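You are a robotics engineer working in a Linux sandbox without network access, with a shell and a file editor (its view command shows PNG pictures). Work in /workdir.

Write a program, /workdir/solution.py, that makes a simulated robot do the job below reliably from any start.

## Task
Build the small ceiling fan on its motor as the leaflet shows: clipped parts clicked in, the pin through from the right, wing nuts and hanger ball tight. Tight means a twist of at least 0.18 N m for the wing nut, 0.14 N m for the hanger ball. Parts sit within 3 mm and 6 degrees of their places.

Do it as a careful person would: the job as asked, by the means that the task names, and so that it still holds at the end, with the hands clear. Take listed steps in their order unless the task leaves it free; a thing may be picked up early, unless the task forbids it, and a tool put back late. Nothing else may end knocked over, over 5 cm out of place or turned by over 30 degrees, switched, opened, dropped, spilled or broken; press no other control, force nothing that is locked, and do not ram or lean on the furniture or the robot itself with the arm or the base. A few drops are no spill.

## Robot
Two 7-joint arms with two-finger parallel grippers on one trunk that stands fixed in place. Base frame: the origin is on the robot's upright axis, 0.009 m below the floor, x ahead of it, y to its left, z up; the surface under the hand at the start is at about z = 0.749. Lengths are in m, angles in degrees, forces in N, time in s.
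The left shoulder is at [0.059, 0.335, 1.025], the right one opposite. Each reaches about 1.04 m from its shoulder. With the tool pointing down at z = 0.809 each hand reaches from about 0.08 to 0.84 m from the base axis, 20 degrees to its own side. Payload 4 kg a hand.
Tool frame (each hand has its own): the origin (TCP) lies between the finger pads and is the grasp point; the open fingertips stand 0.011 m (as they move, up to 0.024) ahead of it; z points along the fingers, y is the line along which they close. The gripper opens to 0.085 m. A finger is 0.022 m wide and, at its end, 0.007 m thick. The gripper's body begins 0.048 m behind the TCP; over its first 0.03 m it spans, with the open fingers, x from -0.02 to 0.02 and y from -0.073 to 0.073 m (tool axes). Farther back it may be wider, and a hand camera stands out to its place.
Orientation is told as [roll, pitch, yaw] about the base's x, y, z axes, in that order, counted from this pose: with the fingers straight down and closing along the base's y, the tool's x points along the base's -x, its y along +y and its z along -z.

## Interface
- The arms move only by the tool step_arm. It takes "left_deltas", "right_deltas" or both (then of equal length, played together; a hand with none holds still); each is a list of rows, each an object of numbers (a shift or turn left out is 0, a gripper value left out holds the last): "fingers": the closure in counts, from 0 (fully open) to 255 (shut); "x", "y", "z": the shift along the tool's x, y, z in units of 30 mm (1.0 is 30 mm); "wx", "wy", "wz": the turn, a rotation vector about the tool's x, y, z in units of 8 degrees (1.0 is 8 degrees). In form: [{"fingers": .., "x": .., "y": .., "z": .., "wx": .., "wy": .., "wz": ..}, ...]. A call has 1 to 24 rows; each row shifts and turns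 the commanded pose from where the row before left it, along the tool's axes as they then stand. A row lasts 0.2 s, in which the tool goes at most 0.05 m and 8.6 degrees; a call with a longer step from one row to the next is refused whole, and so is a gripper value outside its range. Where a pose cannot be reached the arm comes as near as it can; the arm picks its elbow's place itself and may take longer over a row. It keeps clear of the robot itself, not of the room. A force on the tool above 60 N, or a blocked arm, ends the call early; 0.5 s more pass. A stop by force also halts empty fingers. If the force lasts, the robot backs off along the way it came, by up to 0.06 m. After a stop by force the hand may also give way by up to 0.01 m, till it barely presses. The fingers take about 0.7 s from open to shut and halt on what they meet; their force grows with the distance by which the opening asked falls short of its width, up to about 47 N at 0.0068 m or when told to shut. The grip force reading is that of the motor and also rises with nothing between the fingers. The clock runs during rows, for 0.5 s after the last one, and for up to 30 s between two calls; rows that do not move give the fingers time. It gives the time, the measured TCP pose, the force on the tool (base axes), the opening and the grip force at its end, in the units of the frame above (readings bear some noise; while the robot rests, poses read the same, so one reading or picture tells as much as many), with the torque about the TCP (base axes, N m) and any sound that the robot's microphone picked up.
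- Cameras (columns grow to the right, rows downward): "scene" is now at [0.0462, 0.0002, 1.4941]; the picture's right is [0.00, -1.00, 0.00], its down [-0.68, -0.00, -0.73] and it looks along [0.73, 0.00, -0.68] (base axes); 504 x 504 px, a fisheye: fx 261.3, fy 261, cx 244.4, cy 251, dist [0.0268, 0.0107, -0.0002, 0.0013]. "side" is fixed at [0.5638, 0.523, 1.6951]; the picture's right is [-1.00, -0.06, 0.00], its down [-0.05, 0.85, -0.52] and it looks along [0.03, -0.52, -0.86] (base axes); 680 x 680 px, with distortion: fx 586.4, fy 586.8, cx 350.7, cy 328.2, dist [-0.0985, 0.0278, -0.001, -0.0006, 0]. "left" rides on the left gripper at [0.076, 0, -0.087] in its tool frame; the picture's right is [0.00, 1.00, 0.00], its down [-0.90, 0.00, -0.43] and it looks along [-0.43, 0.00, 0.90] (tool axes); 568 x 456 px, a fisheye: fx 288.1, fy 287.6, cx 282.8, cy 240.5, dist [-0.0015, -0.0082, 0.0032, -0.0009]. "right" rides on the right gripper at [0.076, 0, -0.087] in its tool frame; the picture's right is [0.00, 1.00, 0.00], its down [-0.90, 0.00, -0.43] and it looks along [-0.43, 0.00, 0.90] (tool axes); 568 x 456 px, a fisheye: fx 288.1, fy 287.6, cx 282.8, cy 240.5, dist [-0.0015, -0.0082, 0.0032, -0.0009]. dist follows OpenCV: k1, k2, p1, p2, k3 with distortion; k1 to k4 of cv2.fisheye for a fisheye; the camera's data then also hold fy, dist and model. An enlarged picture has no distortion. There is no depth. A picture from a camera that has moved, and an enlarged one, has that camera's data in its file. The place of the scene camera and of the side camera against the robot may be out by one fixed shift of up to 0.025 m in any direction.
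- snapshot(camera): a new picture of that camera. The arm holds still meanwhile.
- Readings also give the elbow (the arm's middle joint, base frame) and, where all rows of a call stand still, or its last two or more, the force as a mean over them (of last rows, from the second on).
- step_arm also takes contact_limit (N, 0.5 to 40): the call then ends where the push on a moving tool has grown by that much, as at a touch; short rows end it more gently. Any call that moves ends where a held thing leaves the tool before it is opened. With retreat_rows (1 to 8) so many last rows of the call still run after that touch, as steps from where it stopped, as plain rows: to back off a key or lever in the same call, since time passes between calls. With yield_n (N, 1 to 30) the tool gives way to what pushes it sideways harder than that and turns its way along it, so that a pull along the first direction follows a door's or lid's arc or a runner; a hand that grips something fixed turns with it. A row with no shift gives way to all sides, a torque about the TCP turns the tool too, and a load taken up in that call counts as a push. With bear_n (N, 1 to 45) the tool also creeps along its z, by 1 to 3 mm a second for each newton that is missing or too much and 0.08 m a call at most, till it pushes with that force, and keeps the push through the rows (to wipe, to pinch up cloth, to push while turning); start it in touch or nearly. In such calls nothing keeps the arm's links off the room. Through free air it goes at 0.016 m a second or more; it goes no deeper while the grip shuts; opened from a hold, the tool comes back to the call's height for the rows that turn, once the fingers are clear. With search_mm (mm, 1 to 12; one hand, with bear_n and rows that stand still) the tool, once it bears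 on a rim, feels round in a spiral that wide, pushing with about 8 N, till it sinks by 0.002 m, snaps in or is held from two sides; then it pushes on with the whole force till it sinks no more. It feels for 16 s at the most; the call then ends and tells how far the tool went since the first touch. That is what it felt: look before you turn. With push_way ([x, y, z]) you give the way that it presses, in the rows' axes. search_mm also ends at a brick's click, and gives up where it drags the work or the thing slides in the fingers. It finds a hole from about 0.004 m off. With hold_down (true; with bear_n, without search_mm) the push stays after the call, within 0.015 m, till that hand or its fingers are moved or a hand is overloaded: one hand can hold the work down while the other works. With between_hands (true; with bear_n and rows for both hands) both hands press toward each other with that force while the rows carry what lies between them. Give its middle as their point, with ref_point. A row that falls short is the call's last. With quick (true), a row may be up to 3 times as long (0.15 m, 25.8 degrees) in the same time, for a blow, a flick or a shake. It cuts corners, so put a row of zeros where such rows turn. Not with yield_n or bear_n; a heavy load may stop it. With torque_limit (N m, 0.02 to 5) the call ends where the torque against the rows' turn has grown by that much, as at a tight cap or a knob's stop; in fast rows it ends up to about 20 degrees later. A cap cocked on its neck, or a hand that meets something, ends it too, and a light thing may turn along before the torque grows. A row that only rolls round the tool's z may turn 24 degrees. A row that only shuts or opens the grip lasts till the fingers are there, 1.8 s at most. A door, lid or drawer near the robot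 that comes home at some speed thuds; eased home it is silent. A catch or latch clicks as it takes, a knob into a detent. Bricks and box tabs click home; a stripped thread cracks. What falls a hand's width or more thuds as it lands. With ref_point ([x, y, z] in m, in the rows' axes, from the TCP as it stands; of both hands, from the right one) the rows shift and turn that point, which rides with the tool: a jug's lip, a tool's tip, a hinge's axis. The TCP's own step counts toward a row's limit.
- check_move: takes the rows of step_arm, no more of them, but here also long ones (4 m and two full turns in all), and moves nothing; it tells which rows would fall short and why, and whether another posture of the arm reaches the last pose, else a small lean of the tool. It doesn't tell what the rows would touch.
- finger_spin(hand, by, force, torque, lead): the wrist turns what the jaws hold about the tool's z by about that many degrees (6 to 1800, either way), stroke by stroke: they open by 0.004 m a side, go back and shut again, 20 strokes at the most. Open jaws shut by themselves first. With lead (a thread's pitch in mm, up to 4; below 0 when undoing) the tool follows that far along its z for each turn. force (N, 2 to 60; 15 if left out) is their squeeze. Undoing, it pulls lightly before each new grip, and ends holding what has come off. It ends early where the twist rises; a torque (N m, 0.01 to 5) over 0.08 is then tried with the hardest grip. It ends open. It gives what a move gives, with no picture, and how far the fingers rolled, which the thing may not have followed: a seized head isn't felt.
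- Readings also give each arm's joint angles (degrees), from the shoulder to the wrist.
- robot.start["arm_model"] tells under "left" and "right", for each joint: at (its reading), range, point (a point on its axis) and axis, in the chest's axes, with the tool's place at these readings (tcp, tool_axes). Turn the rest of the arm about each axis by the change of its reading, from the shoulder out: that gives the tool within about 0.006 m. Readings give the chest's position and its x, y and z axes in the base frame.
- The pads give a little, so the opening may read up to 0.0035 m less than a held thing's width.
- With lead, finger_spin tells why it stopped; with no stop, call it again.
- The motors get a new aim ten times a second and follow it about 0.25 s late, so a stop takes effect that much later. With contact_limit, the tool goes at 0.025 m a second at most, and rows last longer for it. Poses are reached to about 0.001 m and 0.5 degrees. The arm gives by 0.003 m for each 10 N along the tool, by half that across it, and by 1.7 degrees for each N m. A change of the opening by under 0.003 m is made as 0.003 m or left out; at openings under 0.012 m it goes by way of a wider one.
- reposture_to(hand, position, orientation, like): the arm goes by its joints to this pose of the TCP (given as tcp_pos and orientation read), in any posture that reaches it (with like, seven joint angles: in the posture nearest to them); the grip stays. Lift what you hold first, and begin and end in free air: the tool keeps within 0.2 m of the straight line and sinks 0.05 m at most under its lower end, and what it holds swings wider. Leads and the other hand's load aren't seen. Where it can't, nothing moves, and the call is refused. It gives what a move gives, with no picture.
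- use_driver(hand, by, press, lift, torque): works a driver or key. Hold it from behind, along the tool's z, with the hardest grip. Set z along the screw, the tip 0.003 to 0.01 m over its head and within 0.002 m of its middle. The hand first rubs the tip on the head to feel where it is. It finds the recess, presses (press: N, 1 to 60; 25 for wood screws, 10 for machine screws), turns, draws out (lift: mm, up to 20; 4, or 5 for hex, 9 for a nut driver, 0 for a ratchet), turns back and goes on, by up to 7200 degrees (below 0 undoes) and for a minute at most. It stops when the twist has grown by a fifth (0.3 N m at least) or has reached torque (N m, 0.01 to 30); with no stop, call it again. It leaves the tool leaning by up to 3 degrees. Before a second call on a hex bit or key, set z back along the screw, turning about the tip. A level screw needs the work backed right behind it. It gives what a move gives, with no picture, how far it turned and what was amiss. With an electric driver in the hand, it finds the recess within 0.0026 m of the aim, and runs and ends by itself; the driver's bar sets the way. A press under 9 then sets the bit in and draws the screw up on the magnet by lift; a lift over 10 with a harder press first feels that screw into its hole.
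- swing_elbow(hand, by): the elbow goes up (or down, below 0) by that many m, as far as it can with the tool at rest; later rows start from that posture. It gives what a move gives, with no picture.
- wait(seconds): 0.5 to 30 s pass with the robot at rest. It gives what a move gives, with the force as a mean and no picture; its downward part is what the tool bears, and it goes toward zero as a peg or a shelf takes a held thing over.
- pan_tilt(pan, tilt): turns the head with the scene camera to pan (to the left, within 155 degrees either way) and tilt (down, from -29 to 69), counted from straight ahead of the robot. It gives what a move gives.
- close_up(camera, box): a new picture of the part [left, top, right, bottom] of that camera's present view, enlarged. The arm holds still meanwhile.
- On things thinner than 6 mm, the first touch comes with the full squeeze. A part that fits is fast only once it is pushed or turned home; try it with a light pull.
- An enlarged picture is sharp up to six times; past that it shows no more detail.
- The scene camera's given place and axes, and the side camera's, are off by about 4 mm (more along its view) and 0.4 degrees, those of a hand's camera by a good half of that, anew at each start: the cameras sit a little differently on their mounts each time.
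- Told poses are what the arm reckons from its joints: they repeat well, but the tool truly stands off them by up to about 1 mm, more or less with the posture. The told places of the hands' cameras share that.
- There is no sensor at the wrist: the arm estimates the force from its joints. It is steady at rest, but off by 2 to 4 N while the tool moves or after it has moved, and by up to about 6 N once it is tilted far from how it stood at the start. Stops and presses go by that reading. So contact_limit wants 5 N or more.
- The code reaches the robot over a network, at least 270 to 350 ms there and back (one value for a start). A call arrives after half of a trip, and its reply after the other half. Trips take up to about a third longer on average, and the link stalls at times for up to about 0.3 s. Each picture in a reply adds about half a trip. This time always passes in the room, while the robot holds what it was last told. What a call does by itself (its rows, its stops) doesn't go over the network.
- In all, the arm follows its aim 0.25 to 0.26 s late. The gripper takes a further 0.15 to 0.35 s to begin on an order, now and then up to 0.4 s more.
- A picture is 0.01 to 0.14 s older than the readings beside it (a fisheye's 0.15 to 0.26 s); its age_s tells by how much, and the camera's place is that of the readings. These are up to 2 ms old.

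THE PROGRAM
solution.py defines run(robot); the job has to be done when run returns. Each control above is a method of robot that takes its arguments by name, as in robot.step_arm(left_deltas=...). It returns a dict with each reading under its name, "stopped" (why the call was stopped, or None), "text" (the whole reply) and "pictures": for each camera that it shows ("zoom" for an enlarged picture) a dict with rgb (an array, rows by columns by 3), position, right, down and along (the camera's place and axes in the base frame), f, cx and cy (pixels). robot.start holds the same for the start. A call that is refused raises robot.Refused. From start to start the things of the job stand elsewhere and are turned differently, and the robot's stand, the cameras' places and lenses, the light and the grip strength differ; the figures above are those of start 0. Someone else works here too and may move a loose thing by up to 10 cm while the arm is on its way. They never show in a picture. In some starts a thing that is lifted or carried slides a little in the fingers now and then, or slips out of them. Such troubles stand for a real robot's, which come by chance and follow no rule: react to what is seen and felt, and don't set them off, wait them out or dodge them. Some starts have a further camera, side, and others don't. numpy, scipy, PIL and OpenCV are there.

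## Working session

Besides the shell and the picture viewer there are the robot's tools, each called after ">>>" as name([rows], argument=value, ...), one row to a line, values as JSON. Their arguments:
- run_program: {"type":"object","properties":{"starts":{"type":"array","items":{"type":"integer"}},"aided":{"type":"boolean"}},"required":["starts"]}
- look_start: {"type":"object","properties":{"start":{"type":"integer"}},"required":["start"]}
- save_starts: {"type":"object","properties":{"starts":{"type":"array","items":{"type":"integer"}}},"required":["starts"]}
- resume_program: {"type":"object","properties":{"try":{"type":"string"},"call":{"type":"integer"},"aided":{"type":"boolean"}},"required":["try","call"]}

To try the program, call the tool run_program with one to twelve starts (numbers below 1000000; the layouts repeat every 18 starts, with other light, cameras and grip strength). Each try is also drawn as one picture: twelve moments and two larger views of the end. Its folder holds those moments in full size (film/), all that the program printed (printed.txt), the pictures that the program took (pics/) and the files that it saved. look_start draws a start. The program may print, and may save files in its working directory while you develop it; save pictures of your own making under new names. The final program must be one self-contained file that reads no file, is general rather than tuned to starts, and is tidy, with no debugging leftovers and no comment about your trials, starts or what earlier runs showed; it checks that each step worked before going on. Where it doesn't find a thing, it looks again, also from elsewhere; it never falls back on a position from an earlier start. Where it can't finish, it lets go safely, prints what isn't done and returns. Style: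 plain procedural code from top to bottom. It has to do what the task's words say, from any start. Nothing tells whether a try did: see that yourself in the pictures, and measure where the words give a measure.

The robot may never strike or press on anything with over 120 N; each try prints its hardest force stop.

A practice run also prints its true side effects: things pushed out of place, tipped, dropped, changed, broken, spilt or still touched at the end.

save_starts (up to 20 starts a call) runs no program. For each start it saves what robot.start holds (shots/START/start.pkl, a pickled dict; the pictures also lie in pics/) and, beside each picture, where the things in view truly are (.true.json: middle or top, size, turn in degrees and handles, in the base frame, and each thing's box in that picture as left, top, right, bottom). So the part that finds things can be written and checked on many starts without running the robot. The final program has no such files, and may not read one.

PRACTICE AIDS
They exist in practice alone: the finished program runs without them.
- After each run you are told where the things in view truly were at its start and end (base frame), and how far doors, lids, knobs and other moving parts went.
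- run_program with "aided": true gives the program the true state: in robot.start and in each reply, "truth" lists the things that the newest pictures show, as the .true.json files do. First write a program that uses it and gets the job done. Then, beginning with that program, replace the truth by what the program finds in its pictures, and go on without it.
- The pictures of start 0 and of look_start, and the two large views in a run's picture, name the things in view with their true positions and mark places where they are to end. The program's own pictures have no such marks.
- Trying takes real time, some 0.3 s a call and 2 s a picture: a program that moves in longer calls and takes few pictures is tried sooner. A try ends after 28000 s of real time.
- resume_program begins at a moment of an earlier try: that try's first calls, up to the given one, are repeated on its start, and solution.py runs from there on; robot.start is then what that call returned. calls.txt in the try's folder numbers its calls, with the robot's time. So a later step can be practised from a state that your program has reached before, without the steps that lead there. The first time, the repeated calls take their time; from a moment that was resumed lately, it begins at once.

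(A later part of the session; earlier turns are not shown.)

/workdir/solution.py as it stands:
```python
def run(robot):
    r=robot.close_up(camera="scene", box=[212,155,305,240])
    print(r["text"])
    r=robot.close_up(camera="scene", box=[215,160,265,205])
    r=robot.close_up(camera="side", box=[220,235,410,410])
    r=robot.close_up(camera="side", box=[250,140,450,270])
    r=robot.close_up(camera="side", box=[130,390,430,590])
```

View /workdir/runs/002_start0/film.png

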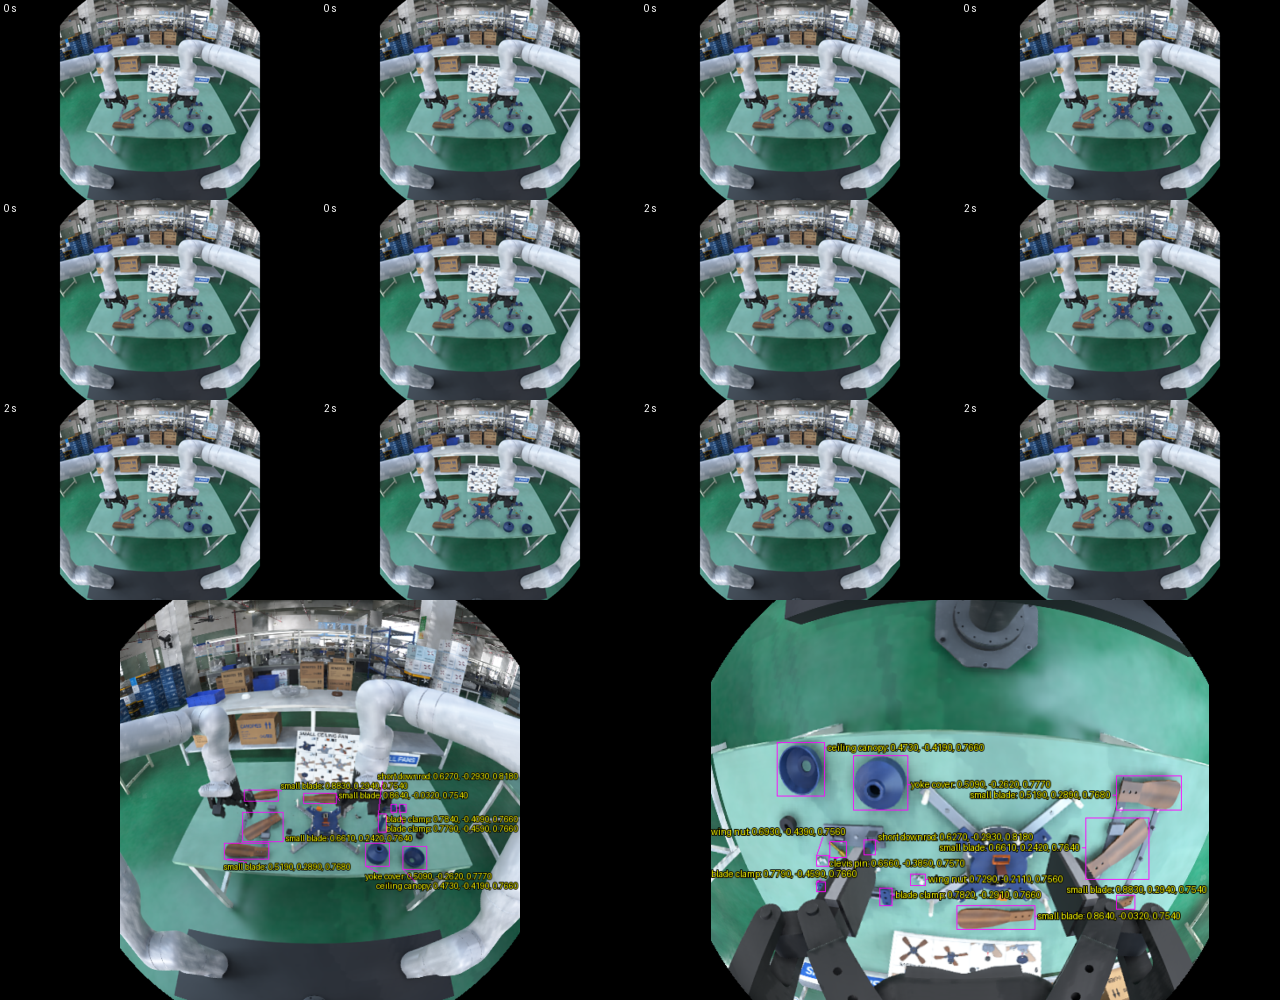

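View /workdir/runs/002_start0/pics/001_zoom.png

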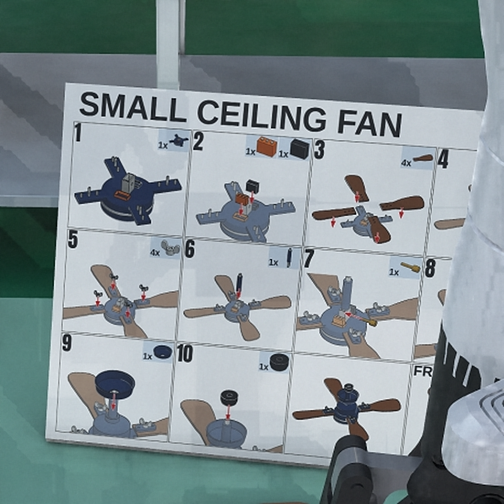

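View /workdir/runs/002_start0/pics/003_zoom.png

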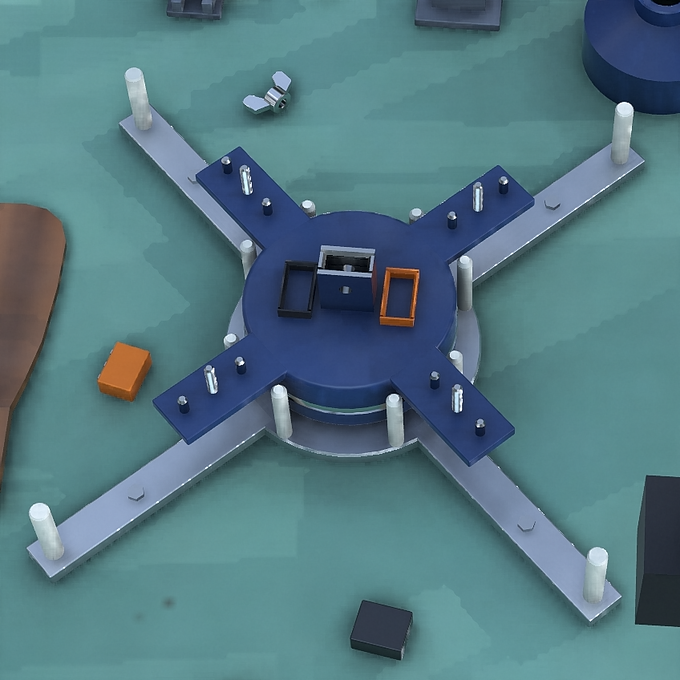

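View /workdir/runs/002_start0/pics/004_zoom.png

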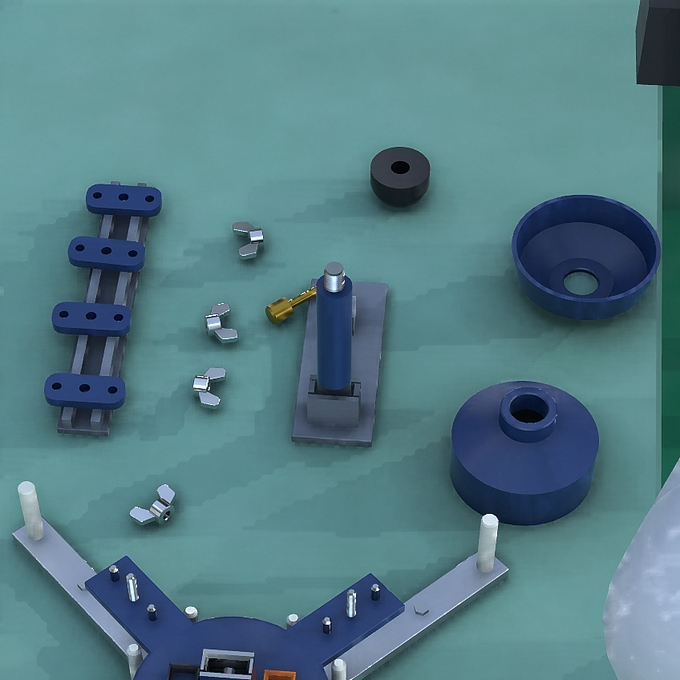

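```bash
cd /workdir; python3 -c "
import json,pickle,collections
allt=collections.defaultdict(list)
for s in range(18):
    seen={}
    for c in ['side','scene','left','right']:
        for t in json.load(open(f'shots/{s}/pics/000_{c}.true.json'))['things']:
            seen[(t['name'],tuple(t['centre']))]=t
    for t in seen.values(): allt[t['name']].append((s,t))
for n,l in allt.items():
    print('==',n,set(tuple(t['size']) for s,t in l), set(k for s,t in l for k in t))
    last=None
    for s,t in l:
        if s!=last: print(); print(s,end=': ')
        last=s
        print(*[int(round(v*1000)) for v in t['centre']],'y%d t%d'%(t['yaw'],t['tilt']),end=' | ')
    print()
"
```

```text
== small blade {(0.19, 0.074, 0.017)} {'box', 'centre', 'size', 'foot_top_z', 'yaw', 'name', 'tilt'}

0: 519 289 768 y89 t0 | 864 -32 754 y-87 t7 | 661 242 764 y126 t14 | 883 294 754 y-73 t7 | 
1: 463 280 759 y-87 t10 | 586 309 765 y88 t0 | 676 305 765 y88 t0 | 766 301 765 y88 t0 | 
2: 486 409 763 y88 t0 | 576 406 763 y88 t0 | 619 252 750 y-2 t7 | 837 400 751 y56 t9 | 
3: 502 152 759 y-84 t9 | 632 194 766 y84 t0 | 722 185 766 y84 t0 | 848 200 760 y71 t10 | 
4: 437 331 750 y-88 t6 | 569 347 759 y91 t0 | 715 191 749 y7 t15 | 661 398 759 y-94 t15 | 
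5: 514 287 756 y89 t0 | 604 286 756 y89 t0 | 694 285 756 y89 t0 | 822 228 749 y112 t8 | 
6: 508 301 745 y-73 t12 | 634 370 751 y86 t0 | 724 363 751 y86 t0 | 909 395 737 y145 t5 | 
7: 526 257 768 y88 t0 | 678 93 754 y-3 t7 | 706 250 768 y88 t0 | 884 221 754 y157 t7 | 
8: 474 142 759 y-101 t10 | 666 100 750 y0 t7 | 707 271 764 y83 t0 | 848 321 751 y-62 t11 | 
9: 545 268 766 y87 t0 | 635 263 766 y87 t0 | 725 258 766 y87 t0 | 840 -67 752 y-93 t7 | 
10: 643 -187 763 y41 t0 | 702 -255 763 y41 t0 | 761 -323 763 y41 t0 | 820 -391 763 y41 t0 | 
11: 533 272 762 y88 t0 | 556 125 748 y-1 t7 | 713 265 762 y88 t0 | 849 182 749 y73 t3 | 
12: 498 401 759 y-92 t5 | 717 412 768 y-81 t13 | 639 198 756 y176 t3 | 856 219 759 y73 t7 | 
13: 533 382 756 y84 t0 | 622 373 756 y84 t0 | 712 364 756 y84 t0 | 859 429 743 y120 t5 | 
14: 493 350 751 y79 t12 | 620 294 763 y86 t0 | 663 110 749 y175 t7 | 811 250 757 y-173 t11 | 
15: 528 217 756 y87 t0 | 618 212 756 y87 t0 | 726 129 755 y85 t8 | 881 192 743 y-104 t7 | 
16: 482 211 749 y81 t9 | 618 240 761 y88 t0 | 708 237 761 y88 t0 | 887 240 749 y-125 t9 | 
17: 522 276 750 y84 t0 | 611 265 750 y84 t0 | 767 144 746 y-2 t9 | 879 238 736 y-8 t7 | 
== blade clamp {(0.049, 0.022, 0.006)} {'box', 'centre', 'size', 'foot_top_z', 'yaw', 'name', 'tilt'}

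0: 782 -291 766 y-1 t0 | 786 -352 766 y-1 t0 | 784 -409 766 y-4 t0 | 779 -459 766 y-1 t0 | 
1: 748 -272 764 y-2 t0 | 746 -328 764 y-2 t0 | 743 -375 764 y3 t0 | 741 -440 764 y-2 t0 | 
2: 744 -178 762 y-1 t0 | 734 -234 762 y3 t0 | 735 -286 762 y-2 t0 | 737 -354 762 y-4 t0 | 
3: 760 -393 765 y-12 t0 | 753 -435 765 y-4 t0 | 750 -500 765 y-9 t0 | 744 -563 765 y-6 t0 | 
4: 764 -227 758 y-8 t0 | 769 -275 758 y5 t0 | 770 -342 758 y-3 t0 | 768 -388 758 y-4 t0 | 
5: 780 -291 755 y-1 t0 | 779 -352 755 y5 t0 | 777 -400 755 y-7 t0 | 778 -459 755 y-1 t0 | 
6: 774 -216 749 y-4 t0 | 774 -290 749 y-3 t0 | 766 -329 749 y-8 t0 | 761 -384 749 y-4 t0 | 
7: 777 -328 766 y-2 t0 | 775 -384 766 y-2 t0 | 769 -443 766 y-1 t0 | 770 -496 766 y-2 t0 | 
8: 735 -310 762 y-7 t0 | 728 -365 762 y-7 t0 | 722 -421 762 y-7 t0 | 715 -477 762 y-7 t0 | 
9: 790 -310 764 y-5 t0 | 785 -378 764 y-4 t0 | 779 -429 764 y5 t0 | 776 -487 764 y-2 t0 | 
10: 391 -772 761 y-49 t0 | 342 -812 761 y-40 t0 | 303 -848 761 y-56 t0 | 264 -882 761 y-49 t0 | 
11: 790 -313 761 y2 t0 | 782 -370 761 y-4 t0 | 785 -436 761 y-2 t0 | 782 -480 761 y-2 t0 | 
12: 766 -208 767 y-10 t0 | 762 -270 767 y-4 t0 | 762 -323 767 y-5 t0 | 754 -388 767 y-6 t0 | 
13: 751 -210 755 y-10 t0 | 744 -273 755 y-6 t0 | 738 -335 755 y2 t0 | 733 -384 755 y-6 t0 | 
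14: 763 -286 761 y0 t0 | 763 -347 761 y-4 t0 | 757 -412 761 y-12 t0 | 755 -458 761 y-4 t0 | 
15: 769 -372 755 y-3 t0 | 768 -428 755 y1 t0 | 764 -475 755 y4 t0 | 760 -540 755 y-3 t0 | 
16: 782 -343 759 y3 t0 | 773 -389 759 y-3 t0 | 774 -455 759 y-4 t0 | 773 -508 759 y-2 t0 | 
17: 728 -327 748 y-9 t0 | 724 -381 748 y-6 t0 | 718 -437 748 y-6 t0 | 712 -493 748 y-6 t0 | 
== short downrod {(0.021, 0.021, 0.125)} {'box', 'centre', 'size', 'foot_top_z', 'yaw', 'name', 'tilt'}

0: 627 -293 818 y-91 t0 | 
1: 593 -271 815 y-92 t0 | 
2: 584 -174 813 y-92 t0 | 
3: 605 -385 816 y-96 t0 | 
4: 610 -231 809 y-89 t0 | 
5: 625 -293 806 y-91 t0 | 
6: 619 -209 801 y-94 t0 | 
7: 622 -326 818 y-92 t0 | 
8: 580 -297 814 y-97 t0 | 
9: 632 -317 816 y-93 t0 | 
10: 285 -658 813 y-139 t0 | 
11: 632 -311 812 y-92 t0 | 
12: 611 -207 818 y-94 t0 | 
13: 595 -206 806 y-96 t0 | 
14: 611 -285 813 y-94 t0 | 
15: 614 -368 806 y-93 t0 | 
16: 625 -339 811 y-92 t0 | 
17: 576 -313 800 y-96 t0 | 
== clevis pin {(0.044, 0.013, 0.013)} {'box', 'centre', 'size', 'foot_top_z', 'yaw', 'name', 'tilt'}

0: 656 -385 757 y37 t149 | 
1: 631 -428 753 y165 t11 | 
2: 640 -197 751 y74 t0 | 
3: 671 -440 754 y117 t124 | 
4: 623 -280 753 y103 t0 | 
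5: 648 -345 748 y146 t21 | 
6: 709 -154 739 y-109 t0 | 
7: 650 -464 756 y86 t0 | 
8: 504 -230 752 y-128 t0 | 
9: 709 -328 754 y150 t0 | 
10: 262 -510 751 y-111 t0 | 
11: 609 -378 756 y-77 t11 | 
12: 592 -165 756 y-175 t0 | 
13: 623 -329 744 y-148 t146 | 
14: 491 -269 751 y12 t0 | 
15: 594 -530 744 y171 t11 | 
16: 617 -275 749 y75 t0 | 
17: 557 -357 744 y135 t11 | 
== yoke cover {(0.089, 0.089, 0.056)} {'box', 'centre', 'size', 'foot_top_z', 'yaw', 'name', 'tilt'}

0: 509 -262 777 y12 t0 | 
1: 436 -46 775 y134 t0 | 
2: 477 -191 773 y-74 t0 | 
3: 513 -405 776 y-102 t0 | 
4: 494 -220 769 y175 t0 | 
5: 496 -229 766 y3 t0 | 
6: 487 -178 760 y105 t0 | 
7: 501 -308 777 y11 t0 | 
8: 460 -346 773 y53 t0 | 
9: 626 -230 775 y-170 t0 | 
10: 188 -597 772 y-140 t0 | 
11: 538 -278 772 y169 t0 | 
12: 484 -189 778 y-107 t0 | 
13: 460 -167 766 y149 t0 | 
14: 461 -169 772 y-33 t0 | 
15: 465 -374 766 y158 t0 | 
16: 495 -297 770 y-101 t0 | 
17: 436 -323 759 y134 t0 | 
== ceiling canopy {(0.096, 0.096, 0.034)} {'box', 'centre', 'size', 'foot_top_z', 'yaw', 'name', 'tilt'}

0: 473 -419 766 y-6 t0 | 
1: 513 -508 764 y47 t0 | 
2: 471 -348 762 y-35 t0 | 
3: 466 -559 765 y-127 t0 | 
4: 493 -383 758 y-52 t0 | 
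5: 532 -361 755 y16 t0 | 
6: 501 -322 749 y94 t0 | 
7: 547 -600 766 y-153 t0 | 
8: 447 -577 762 y93 t0 | 
9: 576 -581 764 y118 t0 | 
10: 22 -769 761 y-53 t0 | 
11: 883 -500 761 y-11 t0 | 
12: 474 -308 767 y-91 t0 | 
13: 461 -315 755 y84 t0 | 
14: 486 -485 761 y13 t0 | 
15: 484 -573 755 y72 t0 | 
16: 484 -472 759 y146 t0 | 
17: 512 -600 748 y161 t0 | 
== wing nut {(0.031, 0.014, 0.018)} {'box', 'centre', 'size', 'foot_top_z', 'yaw', 'name', 'tilt'}

0: 729 -211 756 y52 t90 | 707 -309 756 y-94 t90 | 705 -363 756 y-72 t90 | 693 -439 756 y105 t90 | 
1: 606 -153 753 y-172 t90 | 661 -219 753 y136 t90 | 802 -397 753 y-84 t90 | 860 -390 753 y-163 t90 | 
2: 762 41 752 y-177 t90 | 666 -184 752 y146 t90 | 643 -265 752 y-91 t90 | 661 -383 754 y15 t0 | 
3: 652 -303 754 y-79 t90 | 679 -422 754 y-66 t90 | 663 -519 757 y-4 t0 | 608 -546 754 y-9 t90 | 
4: 644 -179 750 y17 t0 | 693 -239 750 y37 t0 | 705 -367 748 y138 t90 | 749 -445 748 y-52 t90 | 
5: 710 -304 745 y167 t90 | 706 -389 745 y136 t90 | 652 -484 745 y-134 t90 | 887 -367 745 y31 t90 | 
6: 870 -210 739 y-171 t90 | 816 -168 741 y-6 t0 | 680 -353 739 y-5 t90 | 804 -444 739 y-97 t90 | 
7: 731 -274 756 y100 t90 | 665 -299 756 y-133 t90 | 688 -402 758 y-12 t0 | 559 -493 756 y25 t90 | 
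8: 668 -187 754 y-26 t0 | 637 -326 754 y1 t0 | 788 -418 752 y59 t90 | 798 -484 752 y136 t90 | 
9: 768 -240 754 y-17 t90 | 710 -370 756 y-3 t0 | 702 -443 756 y-7 t0 | 598 -462 756 y-20 t0 | 
10: 315 -706 751 y28 t90 | 454 -767 753 y-60 t0 | 212 -802 753 y-62 t0 | 73 -840 751 y-73 t90 | 
11: 766 -235 750 y-163 t90 | 698 -325 750 y127 t90 | 722 -443 750 y127 t90 | 662 -491 750 y172 t90 | 
12: 683 -131 756 y57 t90 | 790 -154 756 y76 t90 | 683 -343 759 y-33 t0 | 688 -398 756 y29 t90 | 
13: 750 -152 747 y-40 t0 | 666 -220 744 y-69 t90 | 658 -277 747 y-9 t0 | 642 -352 744 y62 t90 | 
14: 753 -231 751 y32 t90 | 663 -304 751 y158 t90 | 691 -365 751 y-70 t90 | 654 -485 751 y-93 t90 | 
15: 692 -315 745 y-80 t90 | 698 -378 745 y-71 t90 | 686 -491 745 y-13 t90 | 753 -595 745 y-144 t90 | 
16: 702 -322 749 y70 t90 | 670 -273 751 y-8 t0 | 724 -448 749 y-93 t90 | 823 -557 749 y140 t90 | 
17: 669 -261 738 y-174 t90 | 664 -378 738 y-43 t90 | 650 -328 738 y-40 t90 | 594 -459 738 y50 t90 | 
```

>>> save_starts(starts=[18,19,20,21,22,23,24,25,26,27,28,29,30,31,32,33,34,35,46,64])

```text
shots/18: start.pkl, pics/000_scene.true.json, pics/000_right.true.json, pics/000_left.true.json, pics/000_side.true.json
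shots/19: start.pkl, pics/000_scene.true.json, pics/000_right.true.json, pics/000_left.true.json, pics/000_side.true.json
shots/20: start.pkl, pics/000_scene.true.json, pics/000_right.true.json, pics/000_left.true.json, pics/000_side.true.json
shots/21: start.pkl, pics/000_scene.true.json, pics/000_right.true.json, pics/000_left.true.json, pics/000_side.true.json
shots/22: start.pkl, pics/000_scene.true.json, pics/000_right.true.json, pics/000_left.true.json, pics/000_side.true.json
shots/23: start.pkl, pics/000_scene.true.json, pics/000_right.true.json, pics/000_left.true.json, pics/000_side.true.json
shots/24: start.pkl, pics/000_scene.true.json, pics/000_right.true.json, pics/000_left.true.json, pics/000_side.true.json
shots/25: start.pkl, pics/000_scene.true.json, pics/000_right.true.json, pics/000_left.true.json, pics/000_side.true.json
shots/26: start.pkl, pics/000_scene.true.json, pics/000_right.true.json, pics/000_left.true.json, pics/000_side.true.json
shots/27: start.pkl, pics/000_scene.true.json, pics/000_right.true.json, pics/000_left.true.json, pics/000_side.true.json
shots/28: start.pkl, pics/000_scene.true.json, pics/000_right.true.json, pics/000_left.true.json, pics/000_side.true.json
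shots/29: start.pkl, pics/000_scene.true.json, pics/000_right.true.json, pics/000_left.true.json, pics/000_side.true.json
shots/30: start.pkl, pics/000_scene.true.json, pics/000_right.true.json, pics/000_left.true.json, pics/000_side.true.json
shots/31: start.pkl, pics/000_scene.true.json, pics/000_right.true.json, pics/000_left.true.json, pics/000_side.true.json
shots/32: start.pkl, pics/000_scene.true.json, pics/000_right.true.json, pics/000_left.true.json, pics/000_side.true.json
shots/33: start.pkl, pics/000_scene.true.json, pics/000_right.true.json, pics/000_left.true.json, pics/000_side.true.json
shots/34: start.pkl, pics/000_scene.true.json, pics/000_right.true.json, pics/000_left.true.json, pics/000_side.true.json
shots/35: start.pkl, pics/000_scene.true.json, pics/000_right.true.json, pics/000_left.true.json, pics/000_side.true.json
shots/46: start.pkl, pics/000_scene.true.json, pics/000_right.true.json, pics/000_left.true.json, pics/000_side.true.json
shots/64: start.pkl, pics/000_scene.true.json, pics/000_right.true.json, pics/000_left.true.json, pics/000_side.true.json
```

```bash
cd /workdir; python3 -c "
import json,pickle,collections,os
for s in sorted(map(int,os.listdir('shots')),key=lambda s:(s%18,s)):
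    d=pickle.load(open(f'shots/{s}/start.pkl','rb'))
    seen={}
    for c in d['pictures']:
        for t in json.load(open(f'shots/{s}/pics/000_{c}.true.json'))['things']:
            seen[t['name']]=t
    P=d['pictures']
    print(s,seen['short downrod']['centre'],seen['clevis pin']['centre'],d['left_tcp_pos'],d['right_tcp_pos'],d['head pan, tilt'],d['chest position'][2],'side' in P,P['left']['rgb'].shape[:2],P['left']['f'],P['left'].get('model'),P['scene']['rgb'].shape[:2],P['scene']['f'],P['scene'].get('model'))
"
```

```text
0 [0.627, -0.293, 0.818] [0.656, -0.385, 0.757] [0.4836, 0.2478, 1.0317] [0.4419, -0.1254, 1.087] [0.1, 42.9] 1.0246 True (456, 568) 288.1 fisheye (504, 504) 261.3 fisheye
18 [0.627, -0.293, 0.818] [0.656, -0.385, 0.758] [0.4945, 0.2234, 1.0633] [0.5122, -0.1815, 1.0413] [-16.2, 43.5] 1.0247 True (456, 568) 288.1 fisheye (504, 504) 261.3 fisheye
1 [0.593, -0.271, 0.815] [0.631, -0.428, 0.753] [0.4343, 0.1517, 1.0549] [0.5049, -0.2003, 1.0465] [-14.9, 46.5] 1.0248 True (456, 568) 288.1 fisheye (504, 504) 261.3 fisheye
19 [0.593, -0.271, 0.804] [0.631, -0.428, 0.742] [0.5142, 0.1751, 1.0304] [0.44, -0.1366, 1.0848] [-4.1, 54.5] 1.0248 True (456, 568) 288.1 fisheye (504, 504) 261.3 fisheye
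2 [0.584, -0.174, 0.813] [0.64, -0.197, 0.751] [0.4748, 0.265, 1.0779] [0.4426, -0.1249, 1.0527] [1.3, 53.4] 1.0246 True (456, 568) 288.1 fisheye (504, 504) 261.3 fisheye
20 [0.584, -0.174, 0.808] [0.64, -0.197, 0.746] [0.4839, 0.3986, 1.0119] [0.4463, -0.1109, 1.1034] [5.2, 37.5] 1.0247 True (456, 568) 288.1 fisheye (504, 504) 261.3 fisheye
3 [0.605, -0.385, 0.816] [0.671, -0.44, 0.754] [0.4308, 0.1609, 1.1143] [0.5175, -0.289, 1.0254] [-26.4, 51.7] 1.0249 True (456, 568) 288.1 fisheye (504, 504) 261.3 fisheye
21 [0.605, -0.385, 0.81] [0.671, -0.44, 0.748] [0.5158, 0.1715, 1.0173] [0.461, -0.2882, 1.0477] [-18.5, 58.8] 1.0248 True (456, 568) 288.1 fisheye (504, 504) 261.3 fisheye
4 [0.61, -0.231, 0.809] [0.623, -0.28, 0.753] [0.4777, 0.2586, 1.0063] [0.5011, -0.2115, 1.0451] [-14.7, 58.2] 1.0249 True (456, 568) 288.1 fisheye (504, 504) 261.3 fisheye
22 [0.61, -0.231, 0.817] [0.623, -0.28, 0.761] [0.4076, 0.213, 1.0898] [0.4383, -0.1384, 1.1218] [2.8, 53.1] 1.0246 True (456, 568) 288.1 fisheye (504, 504) 261.3 fisheye
5 [0.625, -0.293, 0.806] [0.648, -0.345, 0.748] [0.4425, 0.1246, 1.112] [0.4899, -0.2337, 1.0376] [-12.5, 54.7] 1.0245 True (456, 568) 288.1 fisheye (504, 504) 261.3 fisheye
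23 [0.625, -0.293, 0.799] [0.648, -0.345, 0.74] [0.4298, 0.1638, 1.0909] [0.5056, -0.2002, 1.0439] [-12.8, 40.8] 1.0248 True (456, 568) 288.1 fisheye (504, 504) 261.3 fisheye
6 [0.619, -0.209, 0.801] [0.709, -0.154, 0.739] [0.482, 0.2516, 1.0462] [0.4404, -0.1305, 1.0885] [-5.4, 54.9] 1.0248 True (456, 568) 288.1 fisheye (504, 504) 261.3 fisheye
24 [0.619, -0.209, 0.817] [0.709, -0.153, 0.755] [0.4112, 0.2061, 1.0867] [0.4969, -0.2205, 1.0571] [-2.9, 29.0] 1.0246 True (456, 568) 288.1 fisheye (504, 504) 261.3 fisheye
7 [0.622, -0.326, 0.818] [0.65, -0.464, 0.756] [0.5156, 0.1717, 1.0221] [0.4853, -0.2447, 1.0178] [-11.2, 44.5] 1.0249 True (456, 568) 288.1 fisheye (504, 504) 261.3 fisheye
25 [0.622, -0.326, 0.815] [0.65, -0.464, 0.753] [0.427, 0.1684, 1.1068] [0.5019, -0.2096, 1.0559] [-4.5, 51.0] 1.0249 True (456, 568) 288.1 fisheye (504, 504) 261.3 fisheye
8 [0.58, -0.297, 0.814] [0.504, -0.23, 0.752] [0.4343, 0.1512, 1.0645] [0.492, -0.2308, 1.0476] [-3.3, 68.8] 1.0248 True (456, 568) 288.1 fisheye (504, 504) 261.3 fisheye
26 [0.58, -0.297, 0.816] [0.504, -0.23, 0.754] [0.4481, 0.1022, 1.0984] [0.4709, -0.2722, 1.0752] [-26.8, 67.7] 1.0248 True (456, 568) 288.1 fisheye (504, 504) 261.3 fisheye
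9 [0.632, -0.317, 0.816] [0.709, -0.328, 0.754] [0.4185, 0.1904, 1.08] [0.4036, -0.6553, 1.0279] [-7.8, 55.0] 1.0247 True (456, 568) 288.1 fisheye (504, 504) 261.3 fisheye
27 [0.632, -0.317, 0.813] [0.709, -0.328, 0.751] [0.4353, 0.1481, 1.1087] [0.3117, -0.5698, 1.0757] [-18.0, 54.1] 1.0247 True (456, 568) 288.1 fisheye (504, 504) 261.3 fisheye
10 [0.285, -0.658, 0.813] [0.262, -0.51, 0.751] [0.453, -0.0783, 1.08] [0.2069, -0.7812, 1.0092] [-64.6, 55.5] 1.0247 True (456, 568) 288.1 fisheye (504, 504) 261.3 fisheye
28 [0.285, -0.658, 0.814] [0.262, -0.51, 0.752] [0.3764, -0.0201, 1.0192] [0.1685, -0.6627, 1.0983] [-51.8, 47.8] 1.0249 True (456, 568) 288.1 fisheye (504, 504) 261.3 fisheye
46 [0.667, -0.264, 0.803] [0.546, -0.176, 0.741] [0.4732, 0.2666, 1.085] [0.3149, -0.567, 1.0847] [-11.0, 40.0] 1.0248 True (456, 568) 288.1 fisheye (504, 504) 261.3 fisheye
64 [0.667, -0.264, 0.801] [0.546, -0.175, 0.739] [0.4319, 0.1582, 1.0837] [0.5043, -0.2035, 1.0437] [-13.6, 48.1] 1.0247 True (456, 568) 288.1 fisheye (504, 504) 261.3 fisheye
11 [0.632, -0.311, 0.812] [0.609, -0.378, 0.756] [0.4289, 0.1662, 1.0848] [0.3163, -0.5654, 1.0922] [2.4, 68.0] 1.0248 True (456, 568) 288.1 fisheye (504, 504) 261.3 fisheye
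29 [0.632, -0.311, 0.804] [0.609, -0.378, 0.748] [0.4221, 0.182, 1.0819] [0.3153, -0.5654, 1.0997] [-12.5, 44.9] 1.0247 True (456, 568) 288.1 fisheye (504, 504) 261.3 fisheye
12 [0.611, -0.207, 0.818] [0.592, -0.165, 0.756] [0.4464, 0.3104, 1.0612] [0.442, -0.1265, 1.0859] [12.6, 44.2] 1.0251 True (456, 568) 288.1 fisheye (504, 504) 261.3 fisheye
30 [0.611, -0.207, 0.801] [0.592, -0.165, 0.739] [0.5327, 0.3993, 1.0476] [0.4468, -0.6022, 1.0679] [9.4, 34.6] 1.0247 True (456, 568) 288.1 fisheye (504, 504) 261.3 fisheye
13 [0.595, -0.206, 0.806] [0.623, -0.329, 0.744] [0.4856, 0.2439, 1.0731] [0.4472, -0.6033, 1.043] [-9.3, 45.1] 1.0249 True (456, 568) 288.1 fisheye (504, 504) 261.3 fisheye
31 [0.595, -0.207, 0.805] [0.623, -0.329, 0.742] [0.4745, 0.2653, 1.0445] [0.4427, -0.1239, 1.0882] [1.2, 52.9] 1.0248 True (456, 568) 288.1 fisheye (504, 504) 261.3 fisheye
14 [0.611, -0.285, 0.813] [0.491, -0.269, 0.751] [0.4941, 0.2264, 1.0373] [0.3067, -0.5728, 1.0984] [-10.5, 49.0] 1.0248 True (456, 568) 288.1 fisheye (504, 504) 261.3 fisheye
32 [0.611, -0.285, 0.804] [0.491, -0.269, 0.742] [0.4278, 0.1689, 1.075] [0.4825, -0.2508, 1.0493] [14.1, 41.5] 1.0248 True (456, 568) 288.1 fisheye (504, 504) 261.3 fisheye
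15 [0.614, -0.368, 0.806] [0.594, -0.53, 0.744] [0.5339, 0.0988, 1.0042] [0.4454, -0.3121, 1.088] [-5.0, 30.9] 1.0248 True (456, 568) 288.1 fisheye (504, 504) 261.3 fisheye
33 [0.614, -0.368, 0.804] [0.594, -0.53, 0.742] [0.528, 0.1302, 1.0293] [0.5578, -0.3662, 1.0218] [-35.8, 50.0] 1.0248 True (456, 568) 288.1 fisheye (504, 504) 261.3 fisheye
16 [0.625, -0.339, 0.811] [0.617, -0.275, 0.749] [0.4336, 0.1531, 1.0866] [0.5036, -0.2036, 1.0504] [-0.1, 55.1] 1.0248 True (456, 568) 288.1 fisheye (504, 504) 261.3 fisheye
34 [0.625, -0.339, 0.807] [0.617, -0.275, 0.745] [0.4255, 0.1762, 1.1088] [0.2959, -0.5862, 1.0952] [2.8, 46.0] 1.0248 True (456, 568) 288.1 fisheye (504, 504) 261.3 fisheye
17 [0.576, -0.313, 0.8] [0.557, -0.357, 0.744] [0.5042, 0.2035, 1.0402] [0.5, -0.2139, 1.0541] [-2.5, 53.7] 1.0248 True (456, 568) 288.1 fisheye (504, 504) 261.3 fisheye
35 [0.576, -0.313, 0.804] [0.557, -0.357, 0.748] [0.4924, 0.2307, 1.0058] [0.4885, -0.2391, 1.0688] [0.3, 51.5] 1.0247 True (456, 568) 288.1 fisheye (504, 504) 261.3 fisheye
```

```bash
cd /workdir; mkdir -p dev; cat > dev/lib0.py <<'E'
import numpy as np, time, pickle
from scipy.spatial.transform import Rotation as Rot
R0=np.diag([-1.,1,-1])
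S={}
def ori(roll=0,pitch=0,yaw=0): return Rot.from_euler('xyz',[roll,pitch,yaw],degrees=True).as_matrix()@R0
def pose(h):
    r=S['r']; return np.array(r[h+'_tcp_pos']),ori(*r[h+'_orientation'])
def call(name,**k):
    t=time.time()
    r=getattr(S['robot'],name)(**k)
    if 'left_tcp_pos' in r: S['r']=r
    S['dt']=time.time()-t
    return r
def rows_to(p,R,p1,R1,step=0.045,turn=8.0,fingers=None):
    rv=Rot.from_matrix(R.T@R1).as_rotvec()
    n=max(1,int(np.ceil(max(np.linalg.norm(p1-p)/step,np.degrees(np.linalg.norm(rv))/turn))))
    rows=[]
    for i in range(n):
        Ri=R@Rot.from_rotvec(rv*i/n).as_matrix()
        d=Ri.T@(p1-p)/n/0.03; w=np.degrees(rv)/n/8
        row=dict(zip(['x','y','z','wx','wy','wz'],map(float,[*d,*w])))
        if fingers is not None: row['fingers']=fingers
        rows.append(row)
    return rows
def move(h,p1,R1=None,step=0.045,turn=8.0,fingers=None,**k):
    p,R=pose(h); p1=np.array(p1,float)
    if R1 is None: R1=R
    rows=rows_to(p,R,p1,R1,step,turn,fingers)
    for i in range(0,len(rows),24):
        r=call('step_arm',**{h+'_deltas':rows[i:i+24]},**k)
        if r['stopped']: print('STOP',r['stopped']); break
    p,R=pose(h)
    print('move',h,p1.round(4),'err',((p-p1)*1000).round(1),np.degrees(Rot.from_matrix(R@R1.T).as_rotvec()).round(2),r[h+'_contact_force'],r[h+'_joint angles'],'t',r['clock'],'dt %.1f'%S['dt'])
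    return r
def grip(h,c):
    r=call('step_arm',**{h+'_deltas':[{'fingers':c}]})
    print('grip',c,r[h+'_grip_width'],r[h+'_finger_force'],r['stopped'])
    return r
CAMP=np.array([0.076,0,-0.087]); CAMR=np.array([[0,1,0],[-0.9036,0,-0.4283],[-0.4283,0,0.9036]]).T
def pix(h,P):
    p,R=pose(h); v=(R@CAMR).T@(np.array(P)-p-R@CAMP)
    th=np.arctan2(np.hypot(v[0],v[1]),v[2]); d=v[:2]/max(1e-9,np.hypot(v[0],v[1]))
    return np.array([282.8,240.5])+288*th*d
def zoom(h,P,half):
    p,R=pose(h); u=pix(h,P); d=np.linalg.norm(np.array(P)-p-R@CAMP); w=max(288*half/d,36)
    return call('close_up',camera=h,box=[int(max(0,u[0]-w)),int(max(0,u[1]-w)),int(min(567,u[0]+w)),int(min(455,u[1]+w))])
def aim(h,P,d,R):
    move(h,np.array(P)-R@(CAMP+CAMR[:,2]*d),R)
def init(robot):
    S['robot']=robot; S['r']=robot.start
    if 'left_tcp_pos' not in robot.start: call('wait',seconds=0.5)
E
cat dev/lib0.py - > solution.py <<'E'
def run(robot):
    init(robot)
    r=move('left',[0.45,0.45,1.03])
    print(r['text'],r.keys(),r['pictures'].keys())
    r=move('right',[0.80,-0.03,1.0],ori(0,-35,0))
    r=call('snapshot',camera='right'); print(r['text'],r.keys(),S['dt'])
    for box in ([130,90,290,230],[270,90,430,230],[130,190,290,330],[270,190,430,330]):
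        r=call('close_up',camera='right',box=box); print(r['text'],r.keys(),S['dt'],r['pictures']['zoom']['rgb'].shape)
    r=move('right',[0.45,-0.45,1.03],ori())
    for b in ([218,170,262,202],[255,170,300,204],[218,195,262,230],[255,195,302,232]):
        call('close_up',camera='scene',box=b)
E
```

```text
(no output)
```

>>> run_program(starts=[0], aided=true)

```text
start 0: the program ran to its end; ended at 13 s after 12 calls; force stops 0; side effects: none; picture: runs/004_start0/film.png
truly, at the start (base frame, m): small blade middle [0.519, 0.289, 0.768], turned 89.0 degrees; blade clamp middle [0.782, -0.291, 0.766], turned -1.0 degrees; small blade middle [0.864, -0.032, 0.754], turned -87.0 degrees; blade clamp middle [0.786, -0.352, 0.766], turned -1.0 degrees; small blade middle [0.661, 0.242, 0.764], turned 126.0 degrees; blade clamp middle [0.784, -0.409, 0.766], turned -4.0 degrees; small blade middle [0.883, 0.294, 0.754], turned -73.0 degrees; blade clamp middle [0.779, -0.459, 0.766], turned -1.0 degrees; short downrod middle [0.627, -0.293, 0.818], turned -91.0 degrees; clevis pin middle [0.656, -0.385, 0.757], turned 37.0 degrees; yoke cover middle [0.509, -0.262, 0.777], turned 12.0 degrees; ceiling canopy middle [0.473, -0.419, 0.766], turned -6.0 degrees; wing nut middle [0.729, -0.211, 0.756], turned 52.0 degrees; wing nut middle [0.707, -0.309, 0.756], turned -94.0 degrees; wing nut middle [0.705, -0.363, 0.756], turned -72.0 degrees; wing nut middle [0.693, -0.439, 0.756], turned 105.0 degrees
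truly, at the end (base frame, m): small blade middle [0.519, 0.289, 0.768], turned 89.0 degrees; blade clamp middle [0.782, -0.291, 0.766], turned -1.0 degrees; small blade middle [0.864, -0.032, 0.754], turned -87.0 degrees; blade clamp middle [0.786, -0.352, 0.766], turned -1.0 degrees; small blade middle [0.661, 0.242, 0.764], turned 126.0 degrees; blade clamp middle [0.784, -0.409, 0.766], turned -4.0 degrees; small blade middle [0.883, 0.294, 0.754], turned -73.0 degrees; blade clamp middle [0.779, -0.459, 0.766], turned -1.0 degrees; short downrod middle [0.627, -0.293, 0.818], turned -91.0 degrees; clevis pin middle [0.656, -0.385, 0.757], turned 37.0 degrees; yoke cover middle [0.509, -0.262, 0.777], turned 12.0 degrees; ceiling canopy middle [0.473, -0.419, 0.766], turned -6.0 degrees; wing nut middle [0.729, -0.211, 0.756], turned 52.0 degrees; wing nut middle [0.707, -0.309, 0.756], turned -94.0 degrees; wing nut middle [0.705, -0.363, 0.756], turned -72.0 degrees; wing nut middle [0.693, -0.439, 0.756], turned 105.0 degrees
 left [0.45 0.45 1.03] err [ 0.3 -1.5  0.5] [0. 0. 0.] [0.0, 0.4, 0.0] [-57.8, 25.0, -60.0, 90.8, 22.1, 77.0, 175.2] t 2.5 dt 0.9
clock: 2.5
left_tcp_pos: [0.4503, 0.4485, 1.0305]
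left_orientation: [0.0, 0.0, 0.0]
left_contact_force: [0.0, 0.4, 0.0]
left_torque: [-0.07, 0.1, 0.06]
left_grip_width: 0.0853
left_finger_force: 0.0
left_joint angles: [-57.8, 25.0, -60.0, 90.8, 22.1, 77.0, 175.2]
left_elbow: [0.145, 0.4809, 1.408]
right_tcp_pos: [0.4419, -0.1255, 1.0869]
right_orientation: [0.0, 0.0, 0.0]
right_contact_force: [0.1, 0.6, 1.3]
right_torque: [-0.15, -0.01, 0.04]
right_grip_width: 0.0853
right_finger_force: 0.0
right_joint angles: [8.8, 18.9, -27.8, 78.3, 8.7, 84.9, 143.9]
right_elbow: [0.193, -0.3159, 1.424]
left joints allow a turn about the tool's z of: [40.0, -360.0]
chest position: [-0.0, 0.0001, 1.0246]
chest axes: [[1.0, 0.0, 0.0], [0.0, 1.0, 0.0], [0.0, 0.0, 1.0]]
head pan, tilt: [0.1, 42.9] dict_keys(['stopped', 'text', 'clock', 'left_tcp_pos', 'left_orientation', 'left_contact_force', 'left_torque', 'left_grip_width', 'left_finger_force', 'left_joint angles', 'left_elbow', 'right_tcp_pos', 'right_orientation', 'right_contact_force', 'right_torque', 'right_grip_width', 'right_finger_force', 'right_joint angles', 'right_elbow', "left joints allow a turn about the tool's z of", 'chest position', 'chest axes', 'head pan, tilt', 'truth', 'pictures']) dict_keys([])
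move right [ 0.8  -0.03  1.  ] err [-0.1  0.3  0.2] [-0.25  0.3   0.13] [-1.1, -1.3, 0.2] [22.3, 52.1, -16.6, 45.0, 35.7, 56.6, 138.3] t 5.1 dt 1.0
taken dict_keys(['stopped', 'text', 'taken', 'truth', 'pictures']) 1.1552176475524902
2.87 times; it has an f, cx and cy of its own dict_keys(['stopped', 'text', '2.87 times; it has an f, cx and cy of its own', 'truth', 'pictures']) 0.7111046314239502 (568, 568, 3)
2.91 times; it has an f, cx and cy of its own dict_keys(['stopped', 'text', '2.91 times; it has an f, cx and cy of its own', 'truth', 'pictures']) 0.6396348476409912 (568, 568, 3)
3.10 times; it has an f, cx and cy of its own dict_keys(['stopped', 'text', '3.10 times; it has an f, cx and cy of its own', 'truth', 'pictures']) 0.6039144992828369 (568, 568, 3)
3.13 times; it has an f, cx and cy of its own dict_keys(['stopped', 'text', '3.13 times; it has an f, cx and cy of its own', 'truth', 'pictures']) 0.6348683834075928 (568, 568, 3)
move right [ 0.45 -0.45  1.03] err [-1.3  0.6 -3.7] [ 0.5 -0.7  0.2] [-0.6, 1.3, -0.1] [-59.2, 24.8, -60.5, 92.1, 21.7, 75.3, 175.8] t 11.2 dt 1.3
```

```bash
cd /workdir; cat > dev/sheet.py <<'E'
import sys,cv2,numpy as np,os
out=sys.argv[1]; cols=int(sys.argv[2]); size=int(sys.argv[3]); fs=sys.argv[4:]
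rot=os.environ.get('ROT')
ims=[]
for f in fs:
    im=cv2.imread(f)
    if rot: im=im[::-1,::-1].copy()
    s=size/max(im.shape[:2]); im=cv2.resize(im,None,fx=s,fy=s,interpolation=cv2.INTER_AREA if s<1 else cv2.INTER_CUBIC)
    cv2.putText(im,os.path.basename(f)[:-4],(3,14),0,0.5,(0,0,255),1); ims.append(im)
H=max(i.shape[0] for i in ims); W=max(i.shape[1] for i in ims)
rows=-(-len(ims)//cols); S=np.zeros((rows*H,cols*W,3),np.uint8)
for k,i in enumerate(ims): S[k//cols*H:k//cols*H+i.shape[0],k%cols*W:k%cols*W+i.shape[1]]=i
cv2.imwrite(out,S)
E
d=$(ls -d runs/* | tail -1); cat $d/printed.txt; ls $d/pics/*.png
```

```text
move left [0.45 0.45 1.03] err [ 0.3 -1.5  0.5] [0. 0. 0.] [0.0, 0.4, 0.0] [-57.8, 25.0, -60.0, 90.8, 22.1, 77.0, 175.2] t 2.5 dt 0.9
clock: 2.5
left_tcp_pos: [0.4503, 0.4485, 1.0305]
left_orientation: [0.0, 0.0, 0.0]
left_contact_force: [0.0, 0.4, 0.0]
left_torque: [-0.07, 0.1, 0.06]
left_grip_width: 0.0853
left_finger_force: 0.0
left_joint angles: [-57.8, 25.0, -60.0, 90.8, 22.1, 77.0, 175.2]
left_elbow: [0.145, 0.4809, 1.408]
right_tcp_pos: [0.4419, -0.1255, 1.0869]
right_orientation: [0.0, 0.0, 0.0]
right_contact_force: [0.1, 0.6, 1.3]
right_torque: [-0.15, -0.01, 0.04]
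right_grip_width: 0.0853
right_finger_force: 0.0
right_joint angles: [8.8, 18.9, -27.8, 78.3, 8.7, 84.9, 143.9]
right_elbow: [0.193, -0.3159, 1.424]
left joints allow a turn about the tool's z of: [40.0, -360.0]
chest position: [-0.0, 0.0001, 1.0246]
chest axes: [[1.0, 0.0, 0.0], [0.0, 1.0, 0.0], [0.0, 0.0, 1.0]]
head pan, tilt: [0.1, 42.9] dict_keys(['stopped', 'text', 'clock', 'left_tcp_pos', 'left_orientation', 'left_contact_force', 'left_torque', 'left_grip_width', 'left_finger_force', 'left_joint angles', 'left_elbow', 'right_tcp_pos', 'right_orientation', 'right_contact_force', 'right_torque', 'right_grip_width', 'right_finger_force', 'right_joint angles', 'right_elbow', "left joints allow a turn about the tool's z of", 'chest position', 'chest axes', 'head pan, tilt', 'truth', 'pictures']) dict_keys([])
move right [ 0.8  -0.03  1.  ] err [-0.1  0.3  0.2] [-0.25  0.3   0.13] [-1.1, -1.3, 0.2] [22.3, 52.1, -16.6, 45.0, 35.7, 56.6, 138.3] t 5.1 dt 1.0
taken dict_keys(['stopped', 'text', 'taken', 'truth', 'pictures']) 1.1552176475524902
2.87 times; it has an f, cx and cy of its own dict_keys(['stopped', 'text', '2.87 times; it has an f, cx and cy of its own', 'truth', 'pictures']) 0.7111046314239502 (568, 568, 3)
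2.91 times; it has an f, cx and cy of its own dict_keys(['stopped', 'text', '2.91 times; it has an f, cx and cy of its own', 'truth', 'pictures']) 0.6396348476409912 (568, 568, 3)
3.10 times; it has an f, cx and cy of its own dict_keys(['stopped', 'text', '3.10 times; it has an f, cx and cy of its own', 'truth', 'pictures']) 0.6039144992828369 (568, 568, 3)
3.13 times; it has an f, cx and cy of its own dict_keys(['stopped', 'text', '3.13 times; it has an f, cx and cy of its own', 'truth', 'pictures']) 0.6348683834075928 (568, 568, 3)
move right [ 0.45 -0.45  1.03] err [-1.3  0.6 -3.7] [ 0.5 -0.7  0.2] [-0.6, 1.3, -0.1] [-59.2, 24.8, -60.5, 92.1, 21.7, 75.3, 175.8] t 11.2 dt 1.3
runs/004_start0/pics/000_left.png
runs/004_start0/pics/000_right.png
runs/004_start0/pics/000_scene.png
runs/004_start0/pics/000_side.png
runs/004_start0/pics/004_right.png
runs/004_start0/pics/005_zoom.png
runs/004_start0/pics/006_zoom.png
runs/004_start0/pics/007_zoom.png
runs/004_start0/pics/008_zoom.png
runs/004_start0/pics/011_zoom.png
runs/004_start0/pics/012_zoom.png
runs/004_start0/pics/013_zoom.png
runs/004_start0/pics/014_zoom.png
```

```bash
cd /workdir; d=runs/004_start0/pics; ROT=1 python3 dev/sheet.py my/a.png 2 568 $d/008_zoom.png $d/007_zoom.png $d/006_zoom.png $d/005_zoom.png;  python3 dev/sheet.py my/b.png 2 504 $d/011_zoom.png $d/012_zoom.png
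```

```text
(no output)
```

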